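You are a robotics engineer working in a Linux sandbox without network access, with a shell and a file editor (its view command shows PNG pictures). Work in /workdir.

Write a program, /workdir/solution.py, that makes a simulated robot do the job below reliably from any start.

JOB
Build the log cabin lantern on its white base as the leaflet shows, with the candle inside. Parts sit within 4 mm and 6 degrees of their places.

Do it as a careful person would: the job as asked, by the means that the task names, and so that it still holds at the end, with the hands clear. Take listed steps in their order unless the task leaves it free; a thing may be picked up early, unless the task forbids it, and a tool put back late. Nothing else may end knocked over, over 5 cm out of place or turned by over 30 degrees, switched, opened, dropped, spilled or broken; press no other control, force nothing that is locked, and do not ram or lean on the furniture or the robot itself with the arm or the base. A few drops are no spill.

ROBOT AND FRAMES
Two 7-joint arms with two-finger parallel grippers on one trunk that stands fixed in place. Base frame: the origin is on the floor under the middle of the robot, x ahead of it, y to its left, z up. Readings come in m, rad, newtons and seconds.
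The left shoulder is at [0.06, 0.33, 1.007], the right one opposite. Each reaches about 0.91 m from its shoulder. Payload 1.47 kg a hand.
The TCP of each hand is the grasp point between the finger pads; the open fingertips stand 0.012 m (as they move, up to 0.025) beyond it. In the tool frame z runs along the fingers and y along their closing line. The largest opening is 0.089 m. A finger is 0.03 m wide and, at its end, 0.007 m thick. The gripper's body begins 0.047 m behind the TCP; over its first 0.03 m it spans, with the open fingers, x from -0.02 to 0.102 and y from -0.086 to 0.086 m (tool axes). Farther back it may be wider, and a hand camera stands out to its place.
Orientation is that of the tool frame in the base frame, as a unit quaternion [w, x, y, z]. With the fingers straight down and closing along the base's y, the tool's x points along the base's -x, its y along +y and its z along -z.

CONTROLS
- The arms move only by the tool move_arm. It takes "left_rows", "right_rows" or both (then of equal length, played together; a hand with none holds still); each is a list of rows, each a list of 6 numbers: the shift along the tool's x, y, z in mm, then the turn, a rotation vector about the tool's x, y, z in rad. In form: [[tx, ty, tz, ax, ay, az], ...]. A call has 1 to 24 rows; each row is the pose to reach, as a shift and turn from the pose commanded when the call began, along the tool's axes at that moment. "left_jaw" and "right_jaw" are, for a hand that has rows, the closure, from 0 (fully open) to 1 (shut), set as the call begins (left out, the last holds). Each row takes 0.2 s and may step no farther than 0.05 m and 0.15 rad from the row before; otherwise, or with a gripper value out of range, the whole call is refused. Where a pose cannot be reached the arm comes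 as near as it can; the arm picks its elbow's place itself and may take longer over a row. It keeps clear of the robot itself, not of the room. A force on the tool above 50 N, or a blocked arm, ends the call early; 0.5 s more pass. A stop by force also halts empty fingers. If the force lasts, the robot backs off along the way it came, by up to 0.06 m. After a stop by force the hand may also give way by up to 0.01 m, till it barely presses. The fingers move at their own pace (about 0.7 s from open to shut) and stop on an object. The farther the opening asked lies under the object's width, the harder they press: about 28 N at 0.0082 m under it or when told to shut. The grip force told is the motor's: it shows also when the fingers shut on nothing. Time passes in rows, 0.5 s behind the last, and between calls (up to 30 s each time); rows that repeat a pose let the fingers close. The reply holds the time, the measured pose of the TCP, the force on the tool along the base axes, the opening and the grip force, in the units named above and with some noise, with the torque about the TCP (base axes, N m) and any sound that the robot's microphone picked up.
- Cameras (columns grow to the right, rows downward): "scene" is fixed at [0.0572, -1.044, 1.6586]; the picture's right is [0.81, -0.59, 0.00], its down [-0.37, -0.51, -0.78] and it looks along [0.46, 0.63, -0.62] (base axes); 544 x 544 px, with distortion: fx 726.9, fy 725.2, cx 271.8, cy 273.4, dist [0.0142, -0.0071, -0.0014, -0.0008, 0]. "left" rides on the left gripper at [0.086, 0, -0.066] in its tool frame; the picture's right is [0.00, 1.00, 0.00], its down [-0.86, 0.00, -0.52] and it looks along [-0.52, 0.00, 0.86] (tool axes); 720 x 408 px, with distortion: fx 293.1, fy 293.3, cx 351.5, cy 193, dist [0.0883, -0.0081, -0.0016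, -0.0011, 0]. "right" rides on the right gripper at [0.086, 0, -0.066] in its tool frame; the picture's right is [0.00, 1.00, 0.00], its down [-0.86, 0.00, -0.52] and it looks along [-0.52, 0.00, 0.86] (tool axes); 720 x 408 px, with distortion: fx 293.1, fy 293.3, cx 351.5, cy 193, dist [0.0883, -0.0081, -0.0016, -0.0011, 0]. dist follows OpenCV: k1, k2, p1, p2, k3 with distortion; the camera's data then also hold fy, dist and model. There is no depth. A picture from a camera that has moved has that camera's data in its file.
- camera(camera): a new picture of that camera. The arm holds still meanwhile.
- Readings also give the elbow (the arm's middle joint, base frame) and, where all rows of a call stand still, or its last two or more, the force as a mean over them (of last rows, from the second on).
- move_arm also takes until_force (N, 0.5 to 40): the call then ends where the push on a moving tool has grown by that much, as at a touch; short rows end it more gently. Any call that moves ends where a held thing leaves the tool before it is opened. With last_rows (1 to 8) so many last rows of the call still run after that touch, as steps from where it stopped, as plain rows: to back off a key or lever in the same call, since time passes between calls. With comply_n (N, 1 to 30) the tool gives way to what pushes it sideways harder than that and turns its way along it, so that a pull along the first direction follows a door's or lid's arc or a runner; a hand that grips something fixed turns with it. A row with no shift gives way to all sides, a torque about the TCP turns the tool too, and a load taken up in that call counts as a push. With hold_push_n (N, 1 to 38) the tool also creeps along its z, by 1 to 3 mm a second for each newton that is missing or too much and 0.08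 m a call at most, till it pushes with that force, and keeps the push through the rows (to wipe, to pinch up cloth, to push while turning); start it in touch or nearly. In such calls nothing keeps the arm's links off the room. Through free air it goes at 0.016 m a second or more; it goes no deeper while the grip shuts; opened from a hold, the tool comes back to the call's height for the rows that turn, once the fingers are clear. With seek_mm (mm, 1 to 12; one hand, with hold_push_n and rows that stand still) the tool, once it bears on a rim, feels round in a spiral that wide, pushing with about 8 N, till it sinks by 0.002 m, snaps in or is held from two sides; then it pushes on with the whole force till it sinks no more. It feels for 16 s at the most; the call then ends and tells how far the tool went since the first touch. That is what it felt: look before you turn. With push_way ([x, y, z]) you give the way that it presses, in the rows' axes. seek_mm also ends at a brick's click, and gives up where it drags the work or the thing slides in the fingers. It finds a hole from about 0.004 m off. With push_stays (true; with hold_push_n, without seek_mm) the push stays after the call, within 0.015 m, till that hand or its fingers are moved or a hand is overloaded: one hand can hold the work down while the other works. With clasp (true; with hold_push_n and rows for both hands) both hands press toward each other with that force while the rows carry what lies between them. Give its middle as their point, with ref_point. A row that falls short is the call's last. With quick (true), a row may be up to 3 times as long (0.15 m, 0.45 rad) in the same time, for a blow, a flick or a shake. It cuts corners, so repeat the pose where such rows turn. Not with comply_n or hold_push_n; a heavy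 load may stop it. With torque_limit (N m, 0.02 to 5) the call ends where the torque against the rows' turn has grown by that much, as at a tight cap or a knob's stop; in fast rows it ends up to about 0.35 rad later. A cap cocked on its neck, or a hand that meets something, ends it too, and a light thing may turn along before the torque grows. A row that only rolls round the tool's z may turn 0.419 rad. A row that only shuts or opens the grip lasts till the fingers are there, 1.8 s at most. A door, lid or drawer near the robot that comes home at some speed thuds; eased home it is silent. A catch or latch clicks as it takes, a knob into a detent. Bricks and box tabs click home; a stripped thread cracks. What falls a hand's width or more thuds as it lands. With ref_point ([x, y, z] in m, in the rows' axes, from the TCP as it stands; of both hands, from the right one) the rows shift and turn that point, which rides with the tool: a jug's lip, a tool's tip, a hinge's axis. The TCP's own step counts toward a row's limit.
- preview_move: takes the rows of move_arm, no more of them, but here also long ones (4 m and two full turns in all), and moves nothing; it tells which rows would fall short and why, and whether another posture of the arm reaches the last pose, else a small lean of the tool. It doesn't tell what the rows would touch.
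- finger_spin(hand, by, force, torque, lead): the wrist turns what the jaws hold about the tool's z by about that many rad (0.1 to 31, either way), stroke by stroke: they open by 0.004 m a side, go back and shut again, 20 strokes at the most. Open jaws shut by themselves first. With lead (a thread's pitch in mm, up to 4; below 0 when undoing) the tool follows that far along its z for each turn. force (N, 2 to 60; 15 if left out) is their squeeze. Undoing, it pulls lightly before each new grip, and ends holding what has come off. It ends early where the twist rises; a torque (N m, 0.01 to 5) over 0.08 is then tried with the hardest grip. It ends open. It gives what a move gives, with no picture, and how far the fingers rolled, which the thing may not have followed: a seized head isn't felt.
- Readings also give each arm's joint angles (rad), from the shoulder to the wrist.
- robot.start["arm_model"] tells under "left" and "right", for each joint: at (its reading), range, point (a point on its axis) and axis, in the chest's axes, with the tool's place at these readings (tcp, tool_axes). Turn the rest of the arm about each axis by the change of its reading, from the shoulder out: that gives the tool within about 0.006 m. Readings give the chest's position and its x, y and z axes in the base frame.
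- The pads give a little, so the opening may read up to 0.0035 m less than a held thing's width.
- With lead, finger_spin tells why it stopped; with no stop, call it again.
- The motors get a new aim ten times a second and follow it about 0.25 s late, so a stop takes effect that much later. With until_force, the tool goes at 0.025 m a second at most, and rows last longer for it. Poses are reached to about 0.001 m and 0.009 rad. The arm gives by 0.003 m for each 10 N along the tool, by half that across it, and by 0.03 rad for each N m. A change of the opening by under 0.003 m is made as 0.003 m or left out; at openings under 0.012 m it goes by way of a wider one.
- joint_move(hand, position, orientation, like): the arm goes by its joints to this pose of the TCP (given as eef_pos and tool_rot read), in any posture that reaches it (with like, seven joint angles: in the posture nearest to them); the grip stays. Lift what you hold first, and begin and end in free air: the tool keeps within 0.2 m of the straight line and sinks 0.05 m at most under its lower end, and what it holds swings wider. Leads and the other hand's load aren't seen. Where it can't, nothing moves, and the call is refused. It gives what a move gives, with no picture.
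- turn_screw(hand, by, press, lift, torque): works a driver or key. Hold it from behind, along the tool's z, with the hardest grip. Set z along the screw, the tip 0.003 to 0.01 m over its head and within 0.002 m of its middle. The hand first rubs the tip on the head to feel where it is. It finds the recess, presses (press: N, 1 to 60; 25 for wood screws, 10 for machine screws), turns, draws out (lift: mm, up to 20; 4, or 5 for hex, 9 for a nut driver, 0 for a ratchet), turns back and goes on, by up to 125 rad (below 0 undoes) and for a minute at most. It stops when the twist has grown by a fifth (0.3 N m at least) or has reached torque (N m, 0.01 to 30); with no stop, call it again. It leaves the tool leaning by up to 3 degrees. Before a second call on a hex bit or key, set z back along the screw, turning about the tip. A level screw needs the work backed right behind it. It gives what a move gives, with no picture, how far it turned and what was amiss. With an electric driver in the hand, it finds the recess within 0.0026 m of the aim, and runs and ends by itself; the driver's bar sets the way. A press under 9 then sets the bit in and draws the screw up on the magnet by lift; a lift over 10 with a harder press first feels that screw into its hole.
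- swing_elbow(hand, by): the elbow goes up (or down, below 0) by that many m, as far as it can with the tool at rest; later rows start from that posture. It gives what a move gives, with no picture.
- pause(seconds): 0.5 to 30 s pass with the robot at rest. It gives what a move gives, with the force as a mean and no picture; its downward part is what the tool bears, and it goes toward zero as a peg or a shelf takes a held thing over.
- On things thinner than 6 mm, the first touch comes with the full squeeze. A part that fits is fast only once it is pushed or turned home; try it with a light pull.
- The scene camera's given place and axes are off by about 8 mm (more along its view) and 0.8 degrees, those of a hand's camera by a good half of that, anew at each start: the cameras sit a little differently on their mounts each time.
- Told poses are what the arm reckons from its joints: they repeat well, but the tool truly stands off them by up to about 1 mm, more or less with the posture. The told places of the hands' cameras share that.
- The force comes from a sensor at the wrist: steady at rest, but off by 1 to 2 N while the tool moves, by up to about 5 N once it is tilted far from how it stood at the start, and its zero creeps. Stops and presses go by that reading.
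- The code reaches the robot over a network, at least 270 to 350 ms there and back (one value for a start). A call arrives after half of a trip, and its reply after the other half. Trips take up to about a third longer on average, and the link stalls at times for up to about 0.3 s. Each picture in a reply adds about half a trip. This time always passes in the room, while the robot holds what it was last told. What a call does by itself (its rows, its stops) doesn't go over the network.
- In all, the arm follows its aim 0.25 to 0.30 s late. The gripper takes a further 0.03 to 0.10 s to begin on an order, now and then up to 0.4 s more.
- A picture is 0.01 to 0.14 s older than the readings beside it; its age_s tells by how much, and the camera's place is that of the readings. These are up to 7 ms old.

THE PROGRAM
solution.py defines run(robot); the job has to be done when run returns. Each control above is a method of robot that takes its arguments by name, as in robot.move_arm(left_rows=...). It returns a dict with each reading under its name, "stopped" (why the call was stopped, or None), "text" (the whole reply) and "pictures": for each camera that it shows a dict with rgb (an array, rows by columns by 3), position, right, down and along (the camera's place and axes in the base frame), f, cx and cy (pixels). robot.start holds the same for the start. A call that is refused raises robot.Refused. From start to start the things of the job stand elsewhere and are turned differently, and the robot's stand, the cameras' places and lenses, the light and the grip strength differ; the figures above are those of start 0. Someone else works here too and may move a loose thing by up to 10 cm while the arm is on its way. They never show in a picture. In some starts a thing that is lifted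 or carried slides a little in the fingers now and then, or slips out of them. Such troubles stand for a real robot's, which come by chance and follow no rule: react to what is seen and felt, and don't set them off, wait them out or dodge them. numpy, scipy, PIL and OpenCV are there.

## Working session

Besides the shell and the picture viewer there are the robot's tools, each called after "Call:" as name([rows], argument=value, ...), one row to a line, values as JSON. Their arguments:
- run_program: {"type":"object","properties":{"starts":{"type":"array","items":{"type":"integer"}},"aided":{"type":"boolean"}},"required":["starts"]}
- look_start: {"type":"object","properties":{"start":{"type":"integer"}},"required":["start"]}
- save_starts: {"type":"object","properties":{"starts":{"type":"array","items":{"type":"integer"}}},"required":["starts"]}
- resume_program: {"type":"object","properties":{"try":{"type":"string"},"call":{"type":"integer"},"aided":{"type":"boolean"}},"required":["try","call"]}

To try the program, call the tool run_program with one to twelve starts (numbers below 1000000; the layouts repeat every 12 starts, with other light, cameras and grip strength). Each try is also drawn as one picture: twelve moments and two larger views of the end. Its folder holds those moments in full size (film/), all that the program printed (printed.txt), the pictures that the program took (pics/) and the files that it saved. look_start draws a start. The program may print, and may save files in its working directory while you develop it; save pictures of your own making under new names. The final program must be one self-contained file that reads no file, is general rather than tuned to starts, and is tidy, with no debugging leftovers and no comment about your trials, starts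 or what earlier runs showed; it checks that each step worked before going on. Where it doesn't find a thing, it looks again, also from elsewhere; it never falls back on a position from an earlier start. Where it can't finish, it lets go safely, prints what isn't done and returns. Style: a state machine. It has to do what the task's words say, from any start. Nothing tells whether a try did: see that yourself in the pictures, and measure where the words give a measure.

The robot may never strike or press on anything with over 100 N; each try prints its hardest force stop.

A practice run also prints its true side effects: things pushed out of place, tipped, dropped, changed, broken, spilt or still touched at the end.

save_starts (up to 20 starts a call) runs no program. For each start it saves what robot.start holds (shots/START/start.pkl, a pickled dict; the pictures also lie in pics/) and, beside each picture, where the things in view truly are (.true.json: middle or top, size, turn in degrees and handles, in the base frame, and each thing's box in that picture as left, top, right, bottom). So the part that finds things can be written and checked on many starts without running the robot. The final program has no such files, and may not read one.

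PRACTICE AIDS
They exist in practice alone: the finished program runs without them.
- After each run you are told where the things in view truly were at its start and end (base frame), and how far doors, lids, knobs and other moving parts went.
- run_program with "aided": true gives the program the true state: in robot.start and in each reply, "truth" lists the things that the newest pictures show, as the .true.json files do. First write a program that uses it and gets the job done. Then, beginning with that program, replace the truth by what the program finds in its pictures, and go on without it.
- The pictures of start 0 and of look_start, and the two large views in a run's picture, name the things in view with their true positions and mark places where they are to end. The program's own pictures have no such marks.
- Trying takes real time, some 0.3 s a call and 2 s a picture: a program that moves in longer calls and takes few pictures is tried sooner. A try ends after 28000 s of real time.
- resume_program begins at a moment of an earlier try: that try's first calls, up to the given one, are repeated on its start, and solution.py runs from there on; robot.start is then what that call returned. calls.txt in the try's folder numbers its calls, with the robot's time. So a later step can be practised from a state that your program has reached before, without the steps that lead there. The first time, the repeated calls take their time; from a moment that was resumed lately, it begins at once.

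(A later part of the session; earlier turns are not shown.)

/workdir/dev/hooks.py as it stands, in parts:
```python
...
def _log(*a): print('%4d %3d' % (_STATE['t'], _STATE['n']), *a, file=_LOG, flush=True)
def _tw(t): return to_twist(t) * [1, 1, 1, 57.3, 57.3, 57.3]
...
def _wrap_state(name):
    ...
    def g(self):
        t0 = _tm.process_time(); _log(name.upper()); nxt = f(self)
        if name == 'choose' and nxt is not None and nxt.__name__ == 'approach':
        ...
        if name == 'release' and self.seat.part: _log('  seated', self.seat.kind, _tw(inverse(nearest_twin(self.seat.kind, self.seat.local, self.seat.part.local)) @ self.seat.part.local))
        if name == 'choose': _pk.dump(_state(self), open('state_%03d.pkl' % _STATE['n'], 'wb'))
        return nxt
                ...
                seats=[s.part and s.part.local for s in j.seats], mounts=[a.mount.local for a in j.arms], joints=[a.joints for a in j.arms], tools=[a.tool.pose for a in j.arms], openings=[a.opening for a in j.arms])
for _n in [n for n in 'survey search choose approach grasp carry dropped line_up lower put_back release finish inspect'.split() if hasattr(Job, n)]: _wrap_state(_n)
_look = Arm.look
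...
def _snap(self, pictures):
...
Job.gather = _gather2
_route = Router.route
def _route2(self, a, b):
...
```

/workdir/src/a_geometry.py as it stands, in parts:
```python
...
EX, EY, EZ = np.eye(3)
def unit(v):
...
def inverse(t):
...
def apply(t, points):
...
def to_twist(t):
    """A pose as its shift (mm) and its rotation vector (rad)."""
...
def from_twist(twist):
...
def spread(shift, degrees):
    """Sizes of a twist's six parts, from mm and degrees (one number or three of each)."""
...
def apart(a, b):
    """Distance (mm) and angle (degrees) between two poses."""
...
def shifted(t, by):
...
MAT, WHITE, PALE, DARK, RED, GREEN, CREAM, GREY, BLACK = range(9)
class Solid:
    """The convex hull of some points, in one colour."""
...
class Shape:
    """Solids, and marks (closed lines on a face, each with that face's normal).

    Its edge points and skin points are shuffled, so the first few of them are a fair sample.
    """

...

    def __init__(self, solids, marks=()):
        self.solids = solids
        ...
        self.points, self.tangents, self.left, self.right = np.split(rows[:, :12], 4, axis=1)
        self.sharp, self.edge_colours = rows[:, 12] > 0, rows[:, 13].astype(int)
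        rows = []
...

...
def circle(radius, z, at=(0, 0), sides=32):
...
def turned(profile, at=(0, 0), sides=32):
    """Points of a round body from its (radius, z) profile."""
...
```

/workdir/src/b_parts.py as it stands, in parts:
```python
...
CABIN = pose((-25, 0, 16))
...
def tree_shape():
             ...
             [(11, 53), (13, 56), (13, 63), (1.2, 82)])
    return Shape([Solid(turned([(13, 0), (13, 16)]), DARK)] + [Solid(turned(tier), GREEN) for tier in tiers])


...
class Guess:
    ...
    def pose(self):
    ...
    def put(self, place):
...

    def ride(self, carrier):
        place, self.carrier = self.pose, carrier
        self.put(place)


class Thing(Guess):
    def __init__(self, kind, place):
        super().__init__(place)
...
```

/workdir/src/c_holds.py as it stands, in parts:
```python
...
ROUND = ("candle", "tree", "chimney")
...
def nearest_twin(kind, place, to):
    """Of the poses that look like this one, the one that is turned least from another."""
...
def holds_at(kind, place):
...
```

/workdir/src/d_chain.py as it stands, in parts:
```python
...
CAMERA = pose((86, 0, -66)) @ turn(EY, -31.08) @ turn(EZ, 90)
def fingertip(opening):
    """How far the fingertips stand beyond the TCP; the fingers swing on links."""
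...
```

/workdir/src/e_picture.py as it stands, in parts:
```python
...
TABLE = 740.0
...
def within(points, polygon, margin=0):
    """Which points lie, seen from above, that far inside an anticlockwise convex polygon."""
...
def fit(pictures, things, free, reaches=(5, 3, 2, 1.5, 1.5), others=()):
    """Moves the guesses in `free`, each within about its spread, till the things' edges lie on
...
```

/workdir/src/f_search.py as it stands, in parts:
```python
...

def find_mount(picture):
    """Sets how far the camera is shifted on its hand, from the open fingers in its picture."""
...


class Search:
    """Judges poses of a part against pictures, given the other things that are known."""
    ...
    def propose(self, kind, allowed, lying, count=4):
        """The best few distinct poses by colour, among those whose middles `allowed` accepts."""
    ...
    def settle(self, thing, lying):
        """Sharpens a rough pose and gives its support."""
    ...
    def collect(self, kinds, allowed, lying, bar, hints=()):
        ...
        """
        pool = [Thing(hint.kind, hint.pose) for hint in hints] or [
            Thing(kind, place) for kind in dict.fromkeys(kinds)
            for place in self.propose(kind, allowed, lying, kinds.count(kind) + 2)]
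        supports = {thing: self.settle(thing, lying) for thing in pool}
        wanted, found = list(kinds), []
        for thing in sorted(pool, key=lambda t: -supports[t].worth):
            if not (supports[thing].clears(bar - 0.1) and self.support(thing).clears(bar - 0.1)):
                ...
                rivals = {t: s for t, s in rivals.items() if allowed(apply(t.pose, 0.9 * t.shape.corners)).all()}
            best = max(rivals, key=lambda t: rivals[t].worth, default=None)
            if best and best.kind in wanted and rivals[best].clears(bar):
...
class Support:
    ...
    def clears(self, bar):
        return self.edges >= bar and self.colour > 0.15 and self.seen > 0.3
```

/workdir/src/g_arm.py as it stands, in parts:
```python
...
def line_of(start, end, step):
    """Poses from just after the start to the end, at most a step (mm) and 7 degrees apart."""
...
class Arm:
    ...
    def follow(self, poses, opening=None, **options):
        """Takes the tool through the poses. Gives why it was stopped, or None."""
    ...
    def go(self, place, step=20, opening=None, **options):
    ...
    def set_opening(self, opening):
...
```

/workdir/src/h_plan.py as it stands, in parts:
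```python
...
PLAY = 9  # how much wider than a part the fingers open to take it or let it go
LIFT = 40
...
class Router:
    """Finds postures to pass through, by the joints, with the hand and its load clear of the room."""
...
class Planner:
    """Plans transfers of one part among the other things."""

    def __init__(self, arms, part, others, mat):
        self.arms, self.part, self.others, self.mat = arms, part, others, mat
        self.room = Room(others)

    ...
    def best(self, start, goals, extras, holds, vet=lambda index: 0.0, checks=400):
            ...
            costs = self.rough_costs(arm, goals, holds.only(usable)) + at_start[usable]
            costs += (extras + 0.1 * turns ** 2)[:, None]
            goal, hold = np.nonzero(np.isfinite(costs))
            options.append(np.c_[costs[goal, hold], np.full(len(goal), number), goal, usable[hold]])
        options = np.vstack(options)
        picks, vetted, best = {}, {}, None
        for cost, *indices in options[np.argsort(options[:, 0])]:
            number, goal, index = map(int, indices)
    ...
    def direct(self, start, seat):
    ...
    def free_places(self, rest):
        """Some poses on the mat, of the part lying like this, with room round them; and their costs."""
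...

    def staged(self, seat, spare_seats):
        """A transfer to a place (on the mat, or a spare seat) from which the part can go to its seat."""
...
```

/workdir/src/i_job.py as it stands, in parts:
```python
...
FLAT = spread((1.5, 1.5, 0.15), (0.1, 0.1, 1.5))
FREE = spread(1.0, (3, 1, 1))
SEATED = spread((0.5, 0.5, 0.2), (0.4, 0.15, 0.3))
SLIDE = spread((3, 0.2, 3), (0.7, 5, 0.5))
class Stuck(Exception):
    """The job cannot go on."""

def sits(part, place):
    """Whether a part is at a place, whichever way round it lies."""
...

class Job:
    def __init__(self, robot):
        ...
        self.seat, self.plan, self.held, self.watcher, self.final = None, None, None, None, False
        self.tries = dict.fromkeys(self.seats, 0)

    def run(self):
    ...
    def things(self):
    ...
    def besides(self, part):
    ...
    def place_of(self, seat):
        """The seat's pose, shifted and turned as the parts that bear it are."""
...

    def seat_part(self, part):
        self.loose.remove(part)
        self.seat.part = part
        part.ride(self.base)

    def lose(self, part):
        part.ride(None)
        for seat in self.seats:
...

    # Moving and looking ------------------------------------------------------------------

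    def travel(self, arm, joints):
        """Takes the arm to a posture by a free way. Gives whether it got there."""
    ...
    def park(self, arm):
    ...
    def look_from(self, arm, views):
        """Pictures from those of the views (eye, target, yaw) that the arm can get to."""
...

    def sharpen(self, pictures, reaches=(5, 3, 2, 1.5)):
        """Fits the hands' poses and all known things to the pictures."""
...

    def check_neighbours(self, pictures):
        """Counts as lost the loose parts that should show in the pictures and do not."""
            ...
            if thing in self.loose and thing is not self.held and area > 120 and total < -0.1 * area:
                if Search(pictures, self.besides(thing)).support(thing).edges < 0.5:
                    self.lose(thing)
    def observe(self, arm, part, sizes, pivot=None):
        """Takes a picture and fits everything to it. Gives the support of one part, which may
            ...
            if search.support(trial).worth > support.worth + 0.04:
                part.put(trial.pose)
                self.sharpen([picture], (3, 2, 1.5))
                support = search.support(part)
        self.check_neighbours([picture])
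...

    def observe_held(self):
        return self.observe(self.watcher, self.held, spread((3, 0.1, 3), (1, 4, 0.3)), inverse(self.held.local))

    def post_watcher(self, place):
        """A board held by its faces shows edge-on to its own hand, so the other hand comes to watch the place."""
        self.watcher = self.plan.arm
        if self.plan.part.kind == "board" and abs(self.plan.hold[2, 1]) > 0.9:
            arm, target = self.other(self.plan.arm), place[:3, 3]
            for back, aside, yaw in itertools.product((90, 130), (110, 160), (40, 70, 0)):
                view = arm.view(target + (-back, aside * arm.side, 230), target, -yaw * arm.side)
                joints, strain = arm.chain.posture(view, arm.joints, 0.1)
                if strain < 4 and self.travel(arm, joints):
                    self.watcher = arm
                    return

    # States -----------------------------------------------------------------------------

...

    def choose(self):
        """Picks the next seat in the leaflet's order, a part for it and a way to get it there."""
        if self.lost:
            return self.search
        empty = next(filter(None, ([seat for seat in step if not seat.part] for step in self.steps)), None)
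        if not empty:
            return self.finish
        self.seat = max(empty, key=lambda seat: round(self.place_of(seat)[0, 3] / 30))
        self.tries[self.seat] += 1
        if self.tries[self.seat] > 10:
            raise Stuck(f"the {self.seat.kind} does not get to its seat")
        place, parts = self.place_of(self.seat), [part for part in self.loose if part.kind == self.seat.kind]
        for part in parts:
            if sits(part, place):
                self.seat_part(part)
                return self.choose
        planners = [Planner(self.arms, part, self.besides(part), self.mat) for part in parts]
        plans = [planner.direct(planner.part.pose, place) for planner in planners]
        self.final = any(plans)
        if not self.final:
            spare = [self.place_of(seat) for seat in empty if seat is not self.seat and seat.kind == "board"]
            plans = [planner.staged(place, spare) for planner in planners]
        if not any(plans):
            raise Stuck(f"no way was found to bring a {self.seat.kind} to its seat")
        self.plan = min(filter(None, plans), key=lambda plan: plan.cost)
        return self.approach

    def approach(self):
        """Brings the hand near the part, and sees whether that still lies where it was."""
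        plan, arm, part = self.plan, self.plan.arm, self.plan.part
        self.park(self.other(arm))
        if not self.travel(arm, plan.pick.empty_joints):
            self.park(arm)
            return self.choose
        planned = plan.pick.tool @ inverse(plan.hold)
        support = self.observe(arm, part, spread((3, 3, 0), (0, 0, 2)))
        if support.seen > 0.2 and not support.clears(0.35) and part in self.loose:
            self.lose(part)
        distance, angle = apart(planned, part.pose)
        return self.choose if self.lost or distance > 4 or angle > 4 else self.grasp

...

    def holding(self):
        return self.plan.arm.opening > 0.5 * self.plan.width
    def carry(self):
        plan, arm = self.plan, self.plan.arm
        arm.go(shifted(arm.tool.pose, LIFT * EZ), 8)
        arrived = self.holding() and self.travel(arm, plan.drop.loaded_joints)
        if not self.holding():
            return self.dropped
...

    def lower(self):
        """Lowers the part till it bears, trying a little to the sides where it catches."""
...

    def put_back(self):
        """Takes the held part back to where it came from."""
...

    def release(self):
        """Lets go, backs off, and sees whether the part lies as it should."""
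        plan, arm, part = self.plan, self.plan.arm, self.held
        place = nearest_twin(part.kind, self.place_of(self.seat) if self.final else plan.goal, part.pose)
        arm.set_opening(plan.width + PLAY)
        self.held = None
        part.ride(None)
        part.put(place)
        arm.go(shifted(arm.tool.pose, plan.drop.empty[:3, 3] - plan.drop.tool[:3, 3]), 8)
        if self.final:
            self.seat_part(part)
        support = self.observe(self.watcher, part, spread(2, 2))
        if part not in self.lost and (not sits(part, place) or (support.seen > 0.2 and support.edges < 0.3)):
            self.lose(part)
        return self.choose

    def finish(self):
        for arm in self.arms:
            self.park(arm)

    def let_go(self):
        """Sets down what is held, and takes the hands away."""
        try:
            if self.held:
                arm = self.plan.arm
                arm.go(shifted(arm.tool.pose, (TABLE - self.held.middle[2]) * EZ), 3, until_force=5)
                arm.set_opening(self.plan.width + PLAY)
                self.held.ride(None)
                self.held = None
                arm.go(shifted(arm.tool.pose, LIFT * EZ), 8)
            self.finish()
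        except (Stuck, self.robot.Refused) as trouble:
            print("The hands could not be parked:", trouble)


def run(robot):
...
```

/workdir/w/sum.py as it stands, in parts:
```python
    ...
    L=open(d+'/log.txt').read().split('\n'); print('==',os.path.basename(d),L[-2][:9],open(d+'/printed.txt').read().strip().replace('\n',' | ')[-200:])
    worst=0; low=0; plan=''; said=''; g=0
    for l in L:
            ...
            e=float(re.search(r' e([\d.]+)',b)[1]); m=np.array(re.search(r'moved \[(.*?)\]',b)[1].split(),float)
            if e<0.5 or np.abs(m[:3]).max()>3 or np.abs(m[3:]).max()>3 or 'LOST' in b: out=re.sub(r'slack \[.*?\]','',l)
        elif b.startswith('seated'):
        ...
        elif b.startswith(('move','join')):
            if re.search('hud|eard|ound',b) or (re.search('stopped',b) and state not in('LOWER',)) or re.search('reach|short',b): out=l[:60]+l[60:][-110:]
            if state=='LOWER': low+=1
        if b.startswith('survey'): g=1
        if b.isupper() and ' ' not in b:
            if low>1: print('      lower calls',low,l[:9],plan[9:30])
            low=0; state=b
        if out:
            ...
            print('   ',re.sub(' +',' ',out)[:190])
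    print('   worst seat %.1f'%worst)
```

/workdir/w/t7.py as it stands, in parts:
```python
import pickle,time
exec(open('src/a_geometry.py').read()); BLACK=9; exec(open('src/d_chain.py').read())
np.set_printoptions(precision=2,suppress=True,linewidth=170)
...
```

View /workdir/w/a.png

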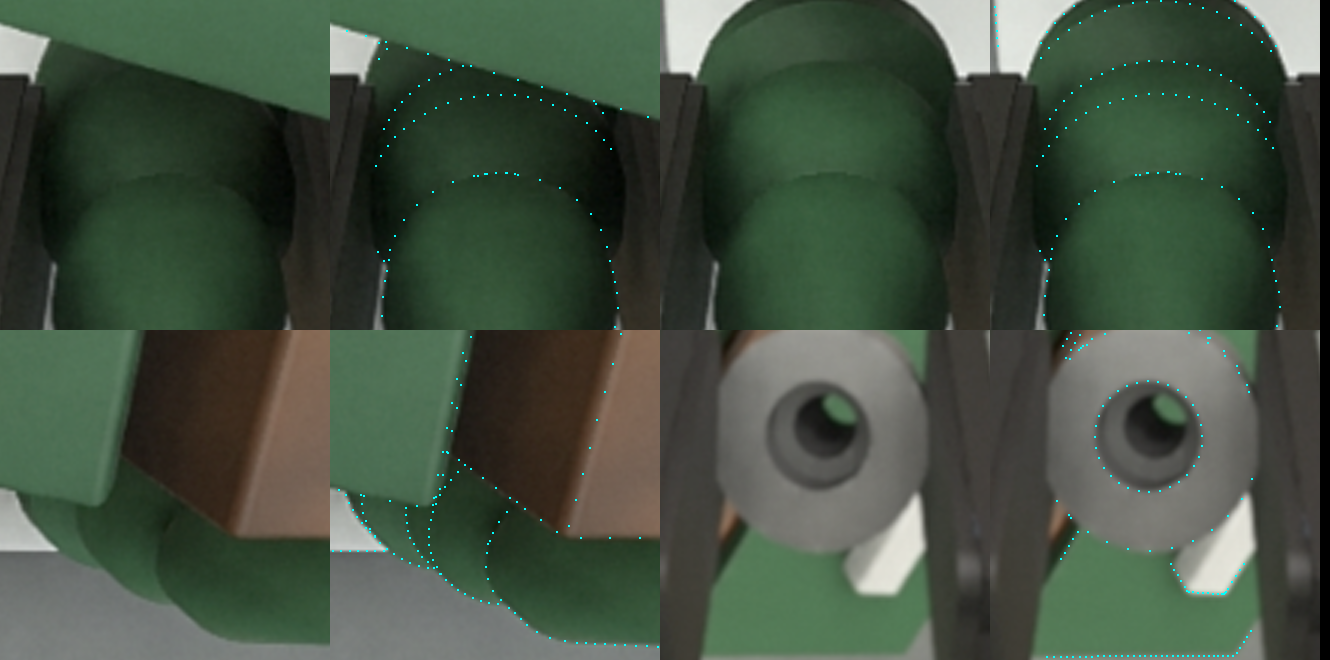

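```bash
cd /workdir && python3 - <<'E'
exec(open('/workdir/w/ed.py').read())
rep('a_geometry.py','''    """Solids, and marks (closed lines on a face, each with that face's normal).
''','''    """Solids, and marks (closed lines on a face, each with that face's normal).
    Of a rounded shape only the contour shows.
''')
rep('a_geometry.py','def __init__(self, solids, marks=()):','def __init__(self, solids, marks=(), rounded=False):')
rep('a_geometry.py','rows[:, 12] > 0, rows','(rows[:, 12] > 0) & (not rounded), rows')
rep('b_parts.py','''    return Shape([Solid(turned([(13, 0), (13, 16)]), DARK)] + [Solid(turned(tier), GREEN) for tier in tiers])''','''    trunk = Solid(turned([(13, 0), (13, 16)]), DARK)
    return Shape([trunk] + [Solid(turned(tier), GREEN) for tier in tiers], rounded=True)''')
rep('b_parts.py','''    def ride(self, carrier):
        place, self.carrier = self.pose, carrier
        self.put(place)
''','''    def ride(self, carrier):
        place, self.carrier, self.nominal = self.pose, carrier, None
        self.put(place)

    def anchor(self):
        self.nominal = self.local
''')
# search
rep('f_search.py','''        pool = [Thing(hint.kind, hint.pose) for hint in hints] or [
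            Thing(kind, place) for kind in dict.fromkeys(kinds)
            for place in self.propose(kind, allowed, lying, kinds.count(kind) + 2)]
        supports = {thing: self.settle(thing, lying) for thing in pool}
''','''        pool = [Thing(hint.kind, hint.pose) for hint in hints] or [
            Thing(kind, place) for kind in dict.fromkeys(kinds)
            for place in self.propose(kind, allowed, lying, kinds.count(kind) + 2)]
        supports = {thing: self.settle(thing, lying) for thing in pool}
        supports.update({hint: self.support(hint) for hint in hints})
''')
rep('f_search.py','for thing in sorted(pool, key','for thing in sorted(supports, key')
rep('f_search.py','''            best = max(rivals''','''            else:
                rivals = {t: s for t, s in rivals.items() if at_rest(t, self.known)}
            best = max(rivals''')
rep('f_search.py','''def find_mount(picture):''','''def at_rest(thing, others):
    """Whether the table and the other things bear a thing that lies like this."""
    points = apply(thing.pose, thing.shape.cloud)
    gaps = points[:, 2] - TABLE
    for other in others:
        if np.linalg.norm(other.middle - thing.middle) < other.shape.radius + thing.shape.radius:
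            gaps = np.minimum(gaps, other.shape.distance(apply(inverse(other.pose), points)))
    contacts = points[gaps < max(gaps.min(), 0) + 1.5] - apply(thing.pose, thing.shape.skin.mean(0))
    return abs(gaps.min()) < 4.5 and (contacts @ circle(1, 0).T).max(0).min() > -5


def find_mount(picture):''')
rep('f_search.py','''        return self.edges >= bar and self.colour > 0.15 and self.seen > 0.3''','''        return self.edges >= bar - 0.1 and self.worth >= bar + 0.2 and self.seen > 0.3

    @property
    def absent(self):
        return self.seen > 0.2 and self.worth < 0.5''')
# planner
P='h_plan.py'
rep(P,'''    """Plans transfers of one part among the other things."""

    def __init__(self, arms, part, others, mat):
        self.arms, self.part, self.others, self.mat = arms, part, others, mat
''','''    """Plans transfers of one part among the other things, unlike those that have failed."""

    def __init__(self, arms, part, others, mat, failed):
        self.arms, self.part, self.mat, self.failed = arms, part, mat, failed
''')
rep(P,'''            costs += (extras + 0.1 * turns ** 2)[:, None]
''','''            costs += (extras + 0.1 * turns ** 2)[:, None]
            for failure in (plan for plan in self.failed if plan.arm is arm):
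                tools = start @ holds.tools[usable]
                near = np.linalg.norm(tools[:, :3, 3] - failure.pick.tool[:3, 3], axis=1) < 50
                costs += 3 * (near & (np.sum(tools[:, :3, :3] * failure.pick.tool[:3, :3], (1, 2)) > 2.8))
''')
rep(P,'''    def staged(self, seat, spare_seats):''','''    def aside(self):
        """A transfer to a free place on the mat."""
        start = self.part.pose
        places, extras = self.free_places(nearest_twin(self.part.kind, np.eye(4), start))
        return self.best(start, places, extras, holds_at(self.part.kind, start)) if len(places) else None

    def staged(self, seat, spare_seats):''')

J='i_job.py'
cut(J,'def sits(','class Job','''def sits(part, place, slack=1.0):
    """Whether a part is at a place, whichever way round it lies."""
    twin = nearest_twin(part.kind, place, part.pose)
    points = part.shape.middle + 0.75 * (part.shape.corners - part.shape.middle)
    off = apply(part.pose, points) - apply(twin, points)
    return np.linalg.norm(off, axis=1).max() < 3.2 * slack and np.abs(off[:, 2]).max() < 2.2 * slack


''')
rep(J,'''        self.tries = dict.fromkeys(self.seats, 0)
''','''        self.tries, self.failed, self.inspected = dict.fromkeys(self.seats, 0), [], []
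''')
rep(J,'''        part.ride(self.base)

''','''        part.ride(self.base)
        part.anchor()

''')
cut(J,'    def sharpen(self','    def check_neighbours','''    def look_at_cabin(self, arm):
        """Pictures of the cabin from the front and from the arm's side."""
        middle = apply(self.base.pose @ CABIN, 70 * EZ)
        return self.look_from(arm, [(middle + (-215, 10 * arm.side, 130), middle, 0),
                                    (middle + (-120, 190 * arm.side, 140), middle, -58 * arm.side)])

    def sharpen(self, pictures, reaches=(5, 3, 2, 1.5), doubtful=()):
        """Fits the hands' poses and all known things to the pictures."""
        free = {picture.tool: spread(1.0, 0.12) for picture in pictures}
        free[self.base] = spread((1, 1, 0.1), (0.03, 0.03, 0.3))
        free.update({part: FREE if part in doubtful else SEATED for part in self.seated})
        for part in self.loose:
            free[part] = FLAT if part.pose[2, 2] > 0.9995 and part.pose[2, 3] < TABLE + 1 else FREE
        if self.held:
            arm = self.plan.arm
            free.update({self.held: spread(0.2, (1, 0.1, 0.1)), arm.grip: SLIDE, arm.tool: spread(1.0, 0.12)})
        fit(pictures, self.besides(self.leaflet), free, reaches, self.things)

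''')
rep(J,'''                if Search(pictures, self.besides(thing)).support(thing).edges < 0.5:''','''                if Search(pictures, self.besides(thing)).support(thing).absent:''')
rep(J,'''                part.put(trial.pose)
''','''                part.put(trial.pose)
                part.nominal = None
''')
cut(J,'    def observe_held(self):','    def post_watcher','''    def observe_held(self):
        """Sees whether the part has slid in the fingers.

        Its own hand's camera judges its distance poorly, so a slight change of that is not believed.
        """
        arm, part = self.plan.arm, self.held
        grip, local = arm.grip.local, part.local
        support = self.observe(self.watcher, part, spread((3, 0.1, 3), (1, 4, 0.3)), inverse(local))
        change = to_twist(arm.grip.local @ part.local @ inverse(grip @ local) @ grip)[:3] - grip[:3, 3]
        sight = unit(grip[:3, 3] - CAMERA[:3, 3])
        across, angle = np.linalg.norm(np.cross(change, sight)), apart(arm.grip.local @ part.local, grip @ local)[1]
        if self.watcher is arm and across < 1.2 and abs(change @ sight) < 2.5 and angle < 2:
            arm.grip.local, part.local = grip, local
        return support

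''')
cut(J,'    def choose(self):','    def holding(self):','''    def choose(self):
        """Picks the next seat in the leaflet's order, a part for it and a way to get it there."""
        if self.lost:
            return self.search
        step = next((step for step in self.steps if not all(seat.part for seat in step)), [])
        empty = [seat for seat in step if not seat.part]
        if len(empty) == len(step) and any(part not in self.inspected for part in self.seated):
            return self.inspect
        if not empty:
            return self.finish
        self.seat = max(empty, key=lambda seat: round(self.place_of(seat)[0, 3] / 30))
        self.tries[self.seat] += 1
        if self.tries[self.seat] > 12:
            raise Stuck(f"the {self.seat.kind} does not get to its seat")
        for seat, part in itertools.product([self.seat] if self.seat.kind == "board" else empty, self.loose):
            if part.kind == seat.kind and sits(part, self.place_of(seat)):
                self.seat_part(seat, part)
                return self.choose
        place, strays = self.place_of(self.seat), self.strays(empty)
        parts = strays[-1:] or [part for part in self.loose if part.kind == self.seat.kind]
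        planners = [Planner(self.arms, part, self.besides(part), self.mat, self.failed) for part in parts]
        wanted = parts[0].kind == self.seat.kind and len(strays) < 2
        plans = [planner.direct(planner.part.pose, place) for planner in planners if wanted]
        self.final = any(plans)
        if wanted and not any(plans):
            spare = [self.place_of(seat) for seat in empty if seat is not self.seat and seat.kind == "board"]
            plans = [planner.staged(place, spare) for planner in planners]
        if strays and not any(plans):
            plans = [planner.aside() for planner in planners]
        if not any(plans):
            raise Stuck(f"no way was found to move a {parts[0].kind}")
        self.plan = min(filter(None, plans), key=lambda plan: plan.cost)
        return self.approach

    def strays(self, empty):
        """The loose parts that lie on the base or the cabin, the highest last.

        Parts that have lost what bore them count among these.
        """
        for seat in self.seats:
            if seat.part and not all(under.part for under in seat.on):
                self.unseat(seat.part)
        outline = apply(self.base.pose, np.array([(-145, -85, 0), (145, -85, 0), (145, 85, 0), (-145, 85, 0)]))
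        found = [part for part in self.loose
                 if within(apply(part.pose, part.shape.cloud), outline[:, :2], 5).any()]
        return sorted(found, key=lambda part: part.middle[2])

    def approach(self):
        """Brings the hand near the part, and sees whether that still lies where it was."""
        plan, arm, part = self.plan, self.plan.arm, self.plan.part
        self.park(self.other(arm))
        if arm.opening > plan.width + PLAY + 3:
            arm.set_opening(plan.width + PLAY)
        if not self.travel(arm, plan.pick.empty_joints):
            self.failed.append(plan)
            self.park(arm)
            return self.choose
        if arm.opening < plan.width + PLAY - 3:
            arm.set_opening(plan.width + PLAY)
        planned = plan.pick.tool @ inverse(plan.hold)
        self.post_watcher(planned)
        if self.observe(self.watcher, part, spread((3, 3, 0), (0, 0, 2))).absent and part in self.loose:
            self.lose(part)
        distance, angle = apart(planned, part.pose)
        return self.choose if self.lost or distance > 4 or angle > 4 else self.grasp

    def grasp(self):
        """Takes the part, and checks by the opening that it is between the fingers."""
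        plan, arm, part = self.plan, self.plan.arm, self.plan.part
        self.park(self.other(arm))
        tool = part.pose @ plan.hold
        above = tool @ inverse(plan.pick.tool) @ plan.pick.empty
        arm.follow([above] + line_of(above, tool, 3.5), plan.width + PLAY, until_force=8)
        if apart(arm.tool.pose, tool)[0] < 3:
            arm.set_opening(0)
            if abs(arm.opening + 0.4 - plan.width) < 2.5:
                miss = to_twist(inverse(arm.tool.pose) @ tool) * [1, 0, 1, 0, 1, 0]
                arm.grip.local = pose((0, 0, fingertip(plan.width) - 8))
                part.put(arm.tool.pose @ from_twist(miss) @ inverse(plan.hold))
                part.ride(arm.grip)
                self.held = part
                return self.carry
            arm.set_opening(plan.width + PLAY)
        arm.go(above, 10)
        self.failed.append(plan)
        self.lose(part)
        return self.search

''')
cut(J,'    def seat_part(','    # Moving and looking','''    def seat_part(self, seat, part):
        self.loose.remove(part)
        seat.part = part
        part.ride(self.base)
        part.anchor()

    def unseat(self, part):
        part.ride(None)
        for seat in self.seats:
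            if seat.part is part:
                seat.part = None
                self.loose.append(part)
        self.inspected = [other for other in self.inspected if other is not part]

    def lose(self, part):
        self.unseat(part)
        self.loose.remove(part)
        self.lost.append(part)
        self.held = None if self.held is part else self.held

''')
cut(J,'    def lower(self):','    def put_back','''    def descend(self, tool):
        """Lowers the held part toward the tool's pose till it bears. Gives how far above it that is."""
        arm = self.plan.arm
        top = shifted(tool, max(arm.tool.pose[2, 3] - tool[2, 3], 0) * EZ)
        arm.follow([top] + line_of(top, shifted(tool, -3.5 * EZ), 1.5), until_force=5)
        return arm.tool.pose[2, 3] - tool[2, 3]

    def rub(self, tool, way, size):
        """Slides the held part to and fro under a light push, so that it drops in where it had caught."""
        arm = self.plan.arm
        pressed = shifted(tool, (arm.tool.pose[2, 3] - tool[2, 3] - 1.3) * EZ)
        arm.follow([shifted(pressed, size * np.sin(angle) * way) for angle in np.linspace(0, 2 * np.pi, 13)])
        return self.descend(tool)

    def lower(self):
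        """Lowers the part till it bears, and works it in where it has caught on a rim."""
        arm, part, tool = self.plan.arm, self.held, self.goal()
        height = self.descend(tool)
        along, across = part.pose[:3, :2].T
        for way, size in ((across, 1.8), (along, 2.0), (across, 2.8), (along, 2.8)):
            if self.holding() and self.final and (height > 3.5 or (height > 1.6 and size <= 2)):
                height = self.rub(tool, way, size)
        if not self.holding():
            return self.dropped
        if height > 3.5:
            arm.go(shifted(tool, LIFT * EZ), 6)
            self.tries[self.seat] += 1
            return self.line_up if self.tries[self.seat] % 4 else self.put_back
        if self.final and part.kind == "ridge":
            self.rub(tool, along, 2.6)
        return self.centre if self.final and part.kind not in ("board", *ROUND) else self.release

    def centre(self):
        """The joints of the cabin have play: draws the seated part, and the stack with it, to the middle of that."""
        arm, part = self.plan.arm, self.held
        off = (apply(self.base.pose @ self.seat.local, part.shape.middle) - part.middle) * [1, 1, 0]
        if np.linalg.norm(off) > 1.1:
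            arm.go(shifted(arm.tool.pose, off), 0.7, until_force=8)
        return self.release

''')
rep(J,'''        plan, arm = self.plan, self.plan.arm
        self.park(self.other(arm))
        if not self.travel(arm, plan.pick.loaded_joints):''','''        plan, arm = self.plan, self.plan.arm
        self.failed.append(plan)
        self.park(self.other(arm))
        if not self.travel(arm, plan.pick.loaded_joints):''')
cut(J,'    def release(self):','    def finish(self):','''    def release(self):
        """Lets go, backs off, and sees whether the part lies as it should."""
        plan, arm, part = self.plan, self.plan.arm, self.held
        place = nearest_twin(part.kind, self.place_of(self.seat) if self.final else plan.goal, part.pose)
        aside = apply(inverse(place), part.middle) - part.shape.middle
        arm.set_opening(plan.width + PLAY)
        self.held = None
        part.ride(None)
        part.put(place @ pose(aside * [1, 1, 0]))
        arm.go(shifted(arm.tool.pose, plan.drop.empty[:3, 3] - plan.drop.tool[:3, 3]), 8)
        if self.final:
            self.seat_part(self.seat, part)
        support = self.observe(self.watcher, part, spread(2, 2))
        part.nominal = part.local if self.final else None
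        if part not in self.lost and (support.absent or not sits(part, place, 1.5)):
            self.lose(part)
        return self.choose

    def inspect(self):
        """Looks at the cabin from two sides, and takes back as loose what does not sit right."""
        fresh = [part for part in self.seated if part not in self.inspected]
        pictures = self.look_at_cabin(self.plan.arm)
        self.sharpen(pictures, (7, 5, 4, 3, 2, 1.5), fresh)
        for seat in [seat for seat in self.seats if seat.part]:
            part = seat.part
            if Search(pictures, self.besides(part)).support(part).absent:
                self.lose(part)
            elif part in fresh and not sits(part, self.place_of(seat)):
                self.unseat(part)
            else:
                part.anchor()
        self.inspected = self.seated
        return self.choose

''')
H='/workdir/dev/hooks.py'
rep(H,"release finish inspect'","release finish inspect centre'")
rep(H,'''        if name == 'choose': _pk''','''        if name == 'inspect':
            for s_, p_ in pre:
                o = _tw(inverse(nearest_twin(p_.kind, self.place_of(s_), p_.pose)) @ p_.pose); u = Search(_STATE['pics'], self.besides(p_)).support(p_)
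                if p_ not in was or s_.part is None or u.worth < 0.7 and u.seen > .2: _log('  insp', 'ok ' if s_.part else 'BAD', p_.kind, o, 'e%.2f c%.2f s%.2f' % (u.edges, u.colour, u.seen), 'abs %.1f' % np.linalg.norm(p_.middle - apply(self.base.pose @ s_.local, p_.shape.middle)))
            _snap(self, _STATE['pics'])
        if name == 'choose': _pk''')
rep(H,"_log(name.upper()); nxt","_log(name.upper()); pre = [(s_, s_.part) for s_ in self.seats if s_.part]; was = list(self.inspected); nxt")
rep(H,"_route = Router.route",'''_lf = Job.look_from
def _lf2(self, arm, views):
    _STATE['pics'] = _lf(self, arm, views)
    if len(_STATE['pics']) < len(views): _log('  VIEWS', len(_STATE['pics']), 'of', len(views))
    return _STATE['pics']
Job.look_from = _lf2
_ds = Job.descend
def _ds2(self, tool):
    h = _ds(self, tool); _log('  height %.1f' % h); return h
Job.descend = _ds2
_route = Router.route''')
S='/workdir/w/sum.py'
rep(S,"            if state=='LOWER': low+=1\n","        if b.startswith('height'): H.append(b[7:])\n        if b.startswith('insp'):\n            a=float(b.split()[-1]); wi=max(wi,a)\n            if 'BAD' in b or a>2.8 or '-i' in sys.argv: out=l\n        if b.startswith(('VIEWS','Trace')): out=l\n")
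rep(S,"if low>1: print('      lower calls',low,l[:9],plan[9:30])\n            low=0;","if H and (len(H)>1+('ridge' in plan and 'final' in plan) or abs(float(H[-1]))>2): print('      heights',*H,l[:9],plan[16:26])\n            H=[];")
rep(S,"worst=0;","worst=0; wi=0; H=[];")
rep(S,"'   worst seat %.1f'%worst","'   worst seat %.1f inspected %.1f'%(worst,wi)")
rep(S,"if e<0.5 or","if e<0.45 or")
rep(S,"state not in('LOWER',)","state not in('LOWER','PUT_BACK')")
E
sed -i 's/if st.__name__==.finish.: break/if st.__name__=="inspect": j.inspected=j.seated; continue\n        if st.__name__=="finish": break/' w/t14.py; OMP_NUM_THREADS=1 python3 w/t14.py 12 2>&1 | tail -4 | cut -c1-150; ./mk.sh
```

```text
  board     [ 739. -358.]     z r [  0.   2. -10.] [ 5.  2. -8.] w 14.0 [ 1.  0. 41.] c0.2 st 0.0 0.0 dq1.1 1 3 cpu 0.0 0.5 
  tree      [ 617. -465.]     z r [ 1.  3. -9.] [ 1.  3. -9.] w 34 [ 5.  0. 59.] c0.2 st 0.0 0.0 dq0.8 3 1 cpu 0.5 0.2 
  chimney   [835. 414.]     z l [ 3.  0. -9.] [ 3.  0. -9.] w 28.6 [ 3.  5. 51.] c0.2 st 0.0 0.0 dq0.6 1 1 cpu 0.0 0.1 
  tree      [ 535. -523.]     z r [ -0.   2. -10.] [ -0.   2. -10.] w 34 [ 0. -3. 58.] c0.1 st 0.0 0.0 dq0.9 1 1 cpu 0.0 0.0 
```

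Call:
run_program(starts=[5,6,7,8])

```text
start 5: the program ran to its end; ended at 830 s after 387 calls; force stops 0; side effects: none; picture: runs/017_start5/film.png
truly, at the start (base frame, m): cabin base middle [0.716, -0.031, 0.755], turned -87.0 degrees; battery candle middle [0.586, 0.087, 0.758], turned -88.0 degrees; long dark log middle [0.646, 0.253, 0.751], turned -85.0 degrees; long dark log middle [0.816, 0.274, 0.751], turned -92.0 degrees; short log middle [0.6, -0.24, 0.751], turned 0.0 degrees; short log middle [0.575, -0.302, 0.751], turned 2.0 degrees; long pale log middle [0.532, 0.245, 0.751], turned -101.0 degrees; long pale log middle [0.697, 0.235, 0.751], turned -90.0 degrees; short log middle [0.606, -0.36, 0.751], turned -4.0 degrees; short log middle [0.606, -0.407, 0.751], turned -3.0 degrees; long pale log middle [0.593, 0.24, 0.751], turned -87.0 degrees; long pale log middle [0.745, 0.239, 0.751], turned -90.0 degrees; gable middle [0.603, 0.399, 0.773], turned -14.0 degrees; gable middle [0.763, -0.511, 0.773], turned -18.0 degrees; ridge beam middle [0.918, -0.303, 0.76], turned -56.0 degrees; roof board middle [0.559, -0.103, 0.751], turned -84.0 degrees
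truly, at the end (base frame, m): cabin base middle [0.716, -0.031, 0.755], turned -87.0 degrees; battery candle middle [0.715, -0.006, 0.774], turned -96.0 degrees; long dark log middle [0.765, -0.003, 0.767], turned -87.0 degrees; long dark log middle [0.665, -0.008, 0.767], turned -87.0 degrees; short log middle [0.712, 0.064, 0.778], turned 2.0 degrees; short log middle [0.718, -0.076, 0.778], turned 2.0 degrees; long pale log middle [0.767, -0.002, 0.816], turned -86.0 degrees; long pale log middle [0.765, -0.004, 0.789], turned -87.0 degrees; short log middle [0.711, 0.064, 0.8], turned 2.0 degrees; short log middle [0.719, -0.076, 0.8], turned 2.0 degrees; long pale log middle [0.58, 0.321, 0.751], turned -120.0 degrees; long pale log middle [0.665, -0.008, 0.789], turned -87.0 degrees; gable middle [0.74, 0.28, 0.773], turned -30.0 degrees; gable middle [0.6, 0.18, 0.773], turned 30.0 degrees; ridge beam middle [0.918, -0.303, 0.76], turned -56.0 degrees; roof board middle [0.559, -0.103, 0.751], turned -84.0 degrees
Stopped: not found: pale log
Not in place: short log, pale log, pale log, gable, gable, ridge, board, board, tree, tree, chimney

start 6: the program ran to its end; ended at 683 s after 300 calls; force stops 0; side effects: none; picture: runs/017_start6/film.png
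truly, at the start (base frame, m): cabin base middle [0.738, -0.025, 0.755], turned -87.0 degrees; battery candle middle [0.581, 0.064, 0.758], turned -101.0 degrees; long dark log middle [0.64, 0.238, 0.751], turned -93.0 degrees; long dark log middle [0.815, 0.259, 0.751], turned -96.0 degrees; short log middle [0.6, -0.238, 0.751], turned 4.0 degrees; short log middle [0.609, -0.29, 0.751], turned 7.0 degrees; long pale log middle [0.513, 0.171, 0.751], turned -93.0 degrees; long pale log middle [0.707, 0.24, 0.751], turned -87.0 degrees; short log middle [0.612, -0.347, 0.751], turned -3.0 degrees; short log middle [0.61, -0.415, 0.751], turned 1.0 degrees; long pale log middle [0.584, 0.244, 0.751], turned -92.0 degrees; long pale log middle [0.754, 0.253, 0.751], turned -91.0 degrees; gable middle [0.631, 0.388, 0.773], turned -15.0 degrees; gable middle [0.737, -0.481, 0.773], turned 9.0 degrees; ridge beam middle [0.829, -0.323, 0.76], turned -93.0 degrees; roof board middle [0.555, -0.1, 0.751], turned -89.0 degrees
truly, at the end (base frame, m): cabin base middle [0.734, 0.004, 0.755], turned -89.0 degrees; battery candle middle [0.733, 0.029, 0.774], turned -96.0 degrees; long dark log middle [0.783, 0.031, 0.767], turned -89.0 degrees; long dark log middle [0.683, 0.028, 0.767], turned -89.0 degrees; short log middle [0.732, 0.1, 0.778], turned 1.0 degrees; short log middle [0.733, -0.039, 0.8], turned 1.0 degrees; long pale log middle [0.682, 0.031, 0.811], turned -90.0 degrees; long pale log middle [0.682, 0.029, 0.789], turned -89.0 degrees; short log middle [0.734, -0.04, 0.778], turned 1.0 degrees; short log middle [0.731, 0.101, 0.8], turned 1.0 degrees; long pale log middle [0.782, 0.032, 0.789], turned -89.0 degrees; long pale log middle [0.782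, 0.033, 0.811], turned -90.0 degrees; gable middle [0.631, 0.388, 0.773], turned -15.0 degrees; gable middle [0.733, -0.081, 0.789], turned 2.0 degrees; ridge beam middle [0.833, -0.272, 0.76], turned -87.0 degrees; roof board middle [0.555, -0.1, 0.751], turned -89.0 degrees
Stopped: not found: gable
Not in place: gable, gable, ridge, board, board, tree, tree, chimney

start 7: the program ran to its end; ended at 933 s after 424 calls; force stops 0; side effects: none; picture: runs/017_start7/film.png
truly, at the start (base frame, m): cabin base middle [0.721, -0.065, 0.755], turned -91.0 degrees; battery candle middle [0.575, 0.059, 0.758], turned -71.0 degrees; long dark log middle [0.654, 0.218, 0.751], turned -92.0 degrees; long dark log middle [0.819, 0.198, 0.751], turned -104.0 degrees; short log middle [0.572, -0.244, 0.751], turned -4.0 degrees; short log middle [0.6, -0.295, 0.751], turned 0.0 degrees; long pale log middle [0.545, 0.224, 0.751], turned -90.0 degrees; long pale log middle [0.698, 0.235, 0.751], turned -90.0 degrees; short log middle [0.594, -0.35, 0.751], turned 5.0 degrees; short log middle [0.596, -0.416, 0.751], turned 2.0 degrees; long pale log middle [0.593, 0.234, 0.751], turned -93.0 degrees; long pale log middle [0.75, 0.241, 0.751], turned -85.0 degrees; gable middle [0.601, 0.397, 0.773], turned -5.0 degrees; gable middle [0.759, -0.495, 0.773], turned -5.0 degrees; ridge beam middle [0.877, -0.295, 0.76], turned -69.0 degrees; roof board middle [0.553, -0.09, 0.751], turned -94.0 degrees
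truly, at the end (base frame, m): cabin base middle [0.721, -0.065, 0.755], turned -91.0 degrees; battery candle middle [0.722, -0.04, 0.774], turned -69.0 degrees; long dark log middle [0.772, -0.04, 0.767], turned -91.0 degrees; long dark log middle [0.672, -0.039, 0.767], turned -91.0 degrees; short log middle [0.721, -0.11, 0.778], turned -1.0 degrees; long pale log middle [0.772, -0.04, 0.789], turned -91.0 degrees; long pale log middle [0.672, -0.039, 0.81], turned -91.0 degrees; short log middle [0.721, -0.11, 0.8], turned -1.0 degrees; long pale log middle [0.772, -0.041, 0.81], turned -91.0 degrees; long pale log middle [0.672, -0.038, 0.789], turned -91.0 degrees; gable middle [0.724, 0.031, 0.844], turned -1.0 degrees; gable middle [0.721, -0.11, 0.844], turned -1.0 degrees; ridge beam middle [0.723, -0.039, 0.881], turned -91.0 degrees; roof board middle [0.771, -0.041, 0.857], turned -91.0 degrees; roof board middle [0.674, -0.038, 0.857], turned -91.0 degrees; chimney middle [0.723, -0.039, 0.905], turned -74.0 degrees
The lantern is built.

start 8: the program ran to its end; ended at 1042 s after 475 calls; force stops 0; side effects: none; picture: runs/017_start8/film.png
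truly, at the start (base frame, m): cabin base middle [0.721, -0.05, 0.755], turned -92.0 degrees; battery candle middle [0.562, 0.072, 0.758], turned -109.0 degrees; long dark log middle [0.654, 0.257, 0.751], turned -87.0 degrees; long dark log middle [0.863, 0.173, 0.751], turned -87.0 degrees; short log middle [0.594, -0.235, 0.751], turned 1.0 degrees; short log middle [0.61, -0.301, 0.751], turned -7.0 degrees; long pale log middle [0.528, 0.223, 0.751], turned -87.0 degrees; long pale log middle [0.704, 0.243, 0.751], turned -87.0 degrees; short log middle [0.582, -0.358, 0.751], turned -4.0 degrees; short log middle [0.601, -0.411, 0.751], turned -4.0 degrees; long pale log middle [0.604, 0.222, 0.751], turned -94.0 degrees; long pale log middle [0.761, 0.224, 0.751], turned -95.0 degrees; gable middle [0.632, 0.396, 0.773], turned -6.0 degrees; gable middle [0.764, -0.498, 0.773], turned -18.0 degrees; ridge beam middle [0.879, -0.287, 0.76], turned -66.0 degrees; roof board middle [0.549, -0.074, 0.751], turned -96.0 degrees
truly, at the end (base frame, m): cabin base middle [0.721, -0.05, 0.755], turned -92.0 degrees; battery candle middle [0.723, -0.026, 0.774], turned -112.0 degrees; long dark log middle [0.773, -0.028, 0.767], turned -92.0 degrees; long dark log middle [0.673, -0.024, 0.767], turned -92.0 degrees; short log middle [0.72, -0.095, 0.778], turned -2.0 degrees; short log middle [0.726, 0.044, 0.778], turned -2.0 degrees; long pale log middle [0.772, -0.027, 0.81], turned -93.0 degrees; long pale log middle [0.673, -0.024, 0.789], turned -93.0 degrees; short log middle [0.725, 0.045, 0.8], turned -2.0 degrees; short log middle [0.719, -0.095, 0.8], turned -2.0 degrees; long pale log middle [0.773, -0.027, 0.789], turned -93.0 degrees; long pale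 log middle [0.672, -0.022, 0.81], turned -93.0 degrees; gable middle [0.726, 0.046, 0.844], turned -3.0 degrees; gable middle [0.72, -0.094, 0.844], turned -3.0 degrees; ridge beam middle [0.722, -0.024, 0.881], turned -93.0 degrees; roof board middle [0.675, -0.022, 0.857], turned -93.0 degrees
The lantern is built.
```

```bash
cd /workdir && python3 w/sum.py 017 | cut -c1-150 | head -120
```

```text
== 017_start5  830 387  Stopped: not found: pale log | Not in place: short log, pale log, pale log, gable, gable, ridge, board, board, tree, tree, chi
   528 247 plan gable [ 764.1 -511.8 740. ] final [719.2 -76.5 810. ] right z [ 2. -1. -10.] [ 3. 0. -10.] w 22.2 at [-3.6 -0. 55.8] cost 0.1 
     576 269 insp BAD short log [-0.4 0.4 0.4 0.8 -0.1 -0.1] e0.32 c0.27 s0.39 abs 0.7
     576 269 SEARCH
     627 291 gather piled [('short log', ([712.3, 60.6, 789.1]), 0.97)]
   661 309 plan gable [710.7 62.4 810.2] STAGE [740. 280. 740.] left z [ 3. 0. -10.] [ 2. -1. -10.] w 22.2 at [-3.6 -0. 55.8] cost 1.0 cpu 0.1
     686 320 see gable e0.82 c0.82 s0.98 moved [-0.3 0.5 -7.2 0.1 -0.2 -0.1] 
      heights -2.2  694 323  gable [710
   723 341 plan pale log [765.3 -4.4 800.3] STAGE [780. 500. 740.] left z [ 1. -6. -8.] [ 6. -3. -8.] w 22.8 at [-25.6 -1.8 31.8] cost 2.9 cpu
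     735 347 move l 6 [761.5 21.4 870.6] F [ 1.3 -0.1 0.3] w0.0 stopped in row 6 (left hand): the held thing left the tool; the commanded pose is now 
     735 347 DROPPED
     735 347 SEARCH
   worst seat 1.5 inspected 1.5
== 017_start6  682 300  Stopped: not found: gable | Not in place: gable, gable, ridge, board, board, tree, tree, chimney
     42 20 survey 18 ['candle'] [930.2 90.7] [array([ 0.1, -1.3, -12.8, 0.1, -0.4, -0.1]), array([ 0.3, 3.3, -2.
     42 20 SEARCH
     73 25 gather upright [('candle', ([581.3, 64.5, 740. ]), 1.0)]
   153 63 plan dark log [814.8 259.7 739.3] final [687.2 -1.6 756.1] left z [ 2. -2. -10.] [ 3. -2. -10.] w 22.8 at [-0.9 -6. 33.1] cost 2.0 c
     183 79 see dark log e0.80 c0.68 s0.99 moved [-0.5 -0.1 -0.1 0. 0.1 -0.2] LOST pale log
     183 79 SEARCH
     193 84 gather piled [('pale log', ([707.9, 241.4, 739. ]), 1.0)]
   536 240 plan gable [ 736.7 -480.5 740. ] final [740. -69.3 810.1] right z [ 3. 0. -10.] [ 3. 0. -10.] w 22.2 at [-3.6 -0. 55.8] cost 0.1 cp
     556 248 see gable e0.68 c0.74 s0.98 moved [ -0.5 -4.5 -26.6 -3.9 0.8 -0.8] 
     558 250 see gable e0.80 c0.76 s0.86 moved [ 1.5 -8.6 -2.3 -8.1 -2. -0.7] 
     561 252 see gable e0.72 c0.75 s0.80 moved [ 1.4 -6.8 0. -6.3 -1.1 -0.1] 
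     574 259 see gable e0.25 c0.47 s0.67 moved [ -4.1 -11.4 -5.3 4.2 0.3 -2.3] 
     574 259 SEARCH
   worst seat 1.1 inspected 1.3
== 017_start7  932 424  The lantern is built.
   worst seat 1.0 inspected 1.3
== 017_start8 1041 475  The lantern is built.
      heights 10.8 -0.5 -0.6  651 300  ridge [ 59
   675 311 plan board [549.8 -73.8 738.4] STAGE [682.4 -23. 847. ] left z [ -0. -2. -10.] [ 5. -2. -8.] w 14.0 at [-0.6 -0. 41.4] cost 19.0 cp
     700 320 join l 0 [591.8 -54.3 963.8] F [-1.9 0. 1.4] w0.0 stopped (left hand): the held thing left the tool; the commanded pose is now the measur
     700 320 DROPPED
     700 320 SEARCH
     715 325 gather upright [('board', ([581.5, -69.5, 739.6]), 1.0)]
   789 362 plan board [581.4 -70.2 738.9] final [682.8 -23. 847.3] left z [-1. -6. -8.] [ 4. -7. -6.] w 14.0 at [-5.2 -0. 43. ] cost 1.3 cpu 0
     808 371 route None gaps 17.2 16.4 cpu 2.2 [-0.1 0.8 0.7 1.6 0.3 0.6 -1.6] [ 0.4 0.5 0. 1.8 1.3 0.4 -2.5]
     808 371 PUT_BACK
   821 377 plan board [581.5 -69.5 738.9] final [682.9 -23.1 847.3] left z [ -0. -2. -10.] [ 5. -2. -8.] w 14.0 at [-30.6 -0. 41.4] cost 1.2 c
     832 383 route None gaps 14.1 16.7 cpu 2.4 [ 0. 0.8 0.7 1.5 -0.4 0.9 -0.9] [-0.3 0.7 0.9 1.8 -1.2 0.6 -0.4]
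     832 383 PUT_BACK
   967 444 plan tree [ 544.1 -468.5 739.8] final [ 669.2 -162.8 756.2] right z [ -0. 2. -10.] [ -0. 2. -10.] w 34 at [ 2.1 -2.1 57.7] cost 0.3
     977 448 see tree e0.07 c-0.20 s0.94 moved [ 11.1 -32.1 -0. -0.1 0.1 12.2] 
     977 448 SEARCH
     985 452 gather upright [('tree', ([ 537.8, -533.7, 740.1]), 1.0)]
   worst seat 1.5 inspected 1.8
```

```bash
cd /workdir; cat > w/s.sh <<'E'
#!/bin/bash
awk -v a=$2 -v b=$3 '$2>=a && $2<=b' /workdir/runs/$1/log.txt | sed 's/stopped in row [0-9]* ([a-z]* hand):/STOP/; s/slack.*\]//; s/  */ /g' | cut -c1-${4:-120}
E
chmod +x w/s.sh; w/s.sh 017_start6 241 259; python3 w/show.py 017_start6 243 248 252 259
```

```text
 544 241 join r 0 [ 733. -482.5 876.4] F [-0.4 -0.5 -0.3] w31.7 
 546 242 join r 0 [ 733.2 -480.5 847.1] F [-0.3 0.1 0.4] w31.7 
 546 243 see gable e0.89 c0.80 s1.00 moved [-0.1 -0.1 0. 0. 0. -0.1] 
 546 243 GRASP
 550 244 move r 16 [ 732.8 -481.6 795.7] F [-0.3 -0.6 -0.1] w31.7 
 552 245 move r 1 [ 732.8 -481.4 796.1] F [-0.2 -0.2 0. ] w22.4 
 552 245 CARRY
 554 246 move r 6 [ 733.3 -482.2 836.1] F [-0.5 -0.8 -1. ] w22.4 
 556 247 join r 0 [737.8 -73.2 905.8] F [-0.2 -5.3 -0.6] w22.7 
 556 247 LINE_UP
 556 248 see gable e0.68 c0.74 s0.98 moved [ -0.5 -4.5 -26.6 -3.9 0.8 -0.8] 
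 558 249 move r 2 [732.9 -71.2 909.6] F [ 0.8 -4.8 -0.6] w23.7 
 558 250 see gable e0.80 c0.76 s0.86 moved [ 1.5 -8.6 -2.3 -8.1 -2. -0.7] 
 561 251 move r 3 [733.3 -76.6 913. ] F [ 0.5 -5.5 -0.4] w24.0 
 561 252 see gable e0.72 c0.75 s0.80 moved [ 1.4 -6.8 0. -6.3 -1.1 -0.1] 
 563 253 move r 2 [733.1 -77.1 912.4] F [ 0.1 -5.9 -0.2] w24.3 
 563 254 see gable e0.89 c0.76 s0.78 moved [ 1. -0.9 -0.6 -1. -1.3 -0.3] 
 563 254 LOWER
 568 255 move r 15 [732.9 -79.3 894.2] F [ 0.5 -7.1 1.6] w24.3 
 568 255 height -1.7
 568 255 CENTRE
 569 256 move r 2 [732. -79.2 893.3] F [ 0.8 -6.8 1.1] w24.3 
 569 256 RELEASE
 571 257 move r 1 [731.9 -79.1 893.2] F [-0.4 -0.6 -0.2] w31.7 
 574 258 move r 7 [730.4 -75.7 942.4] F [-0.4 -0.8 -0.2] w31.7 
 574 259 see gable e0.25 c0.47 s0.67 moved [ -4.1 -11.4 -5.3 4.2 0.3 -2.3] 
 574 259 CHOOSE
 574 259 SEARCH
```

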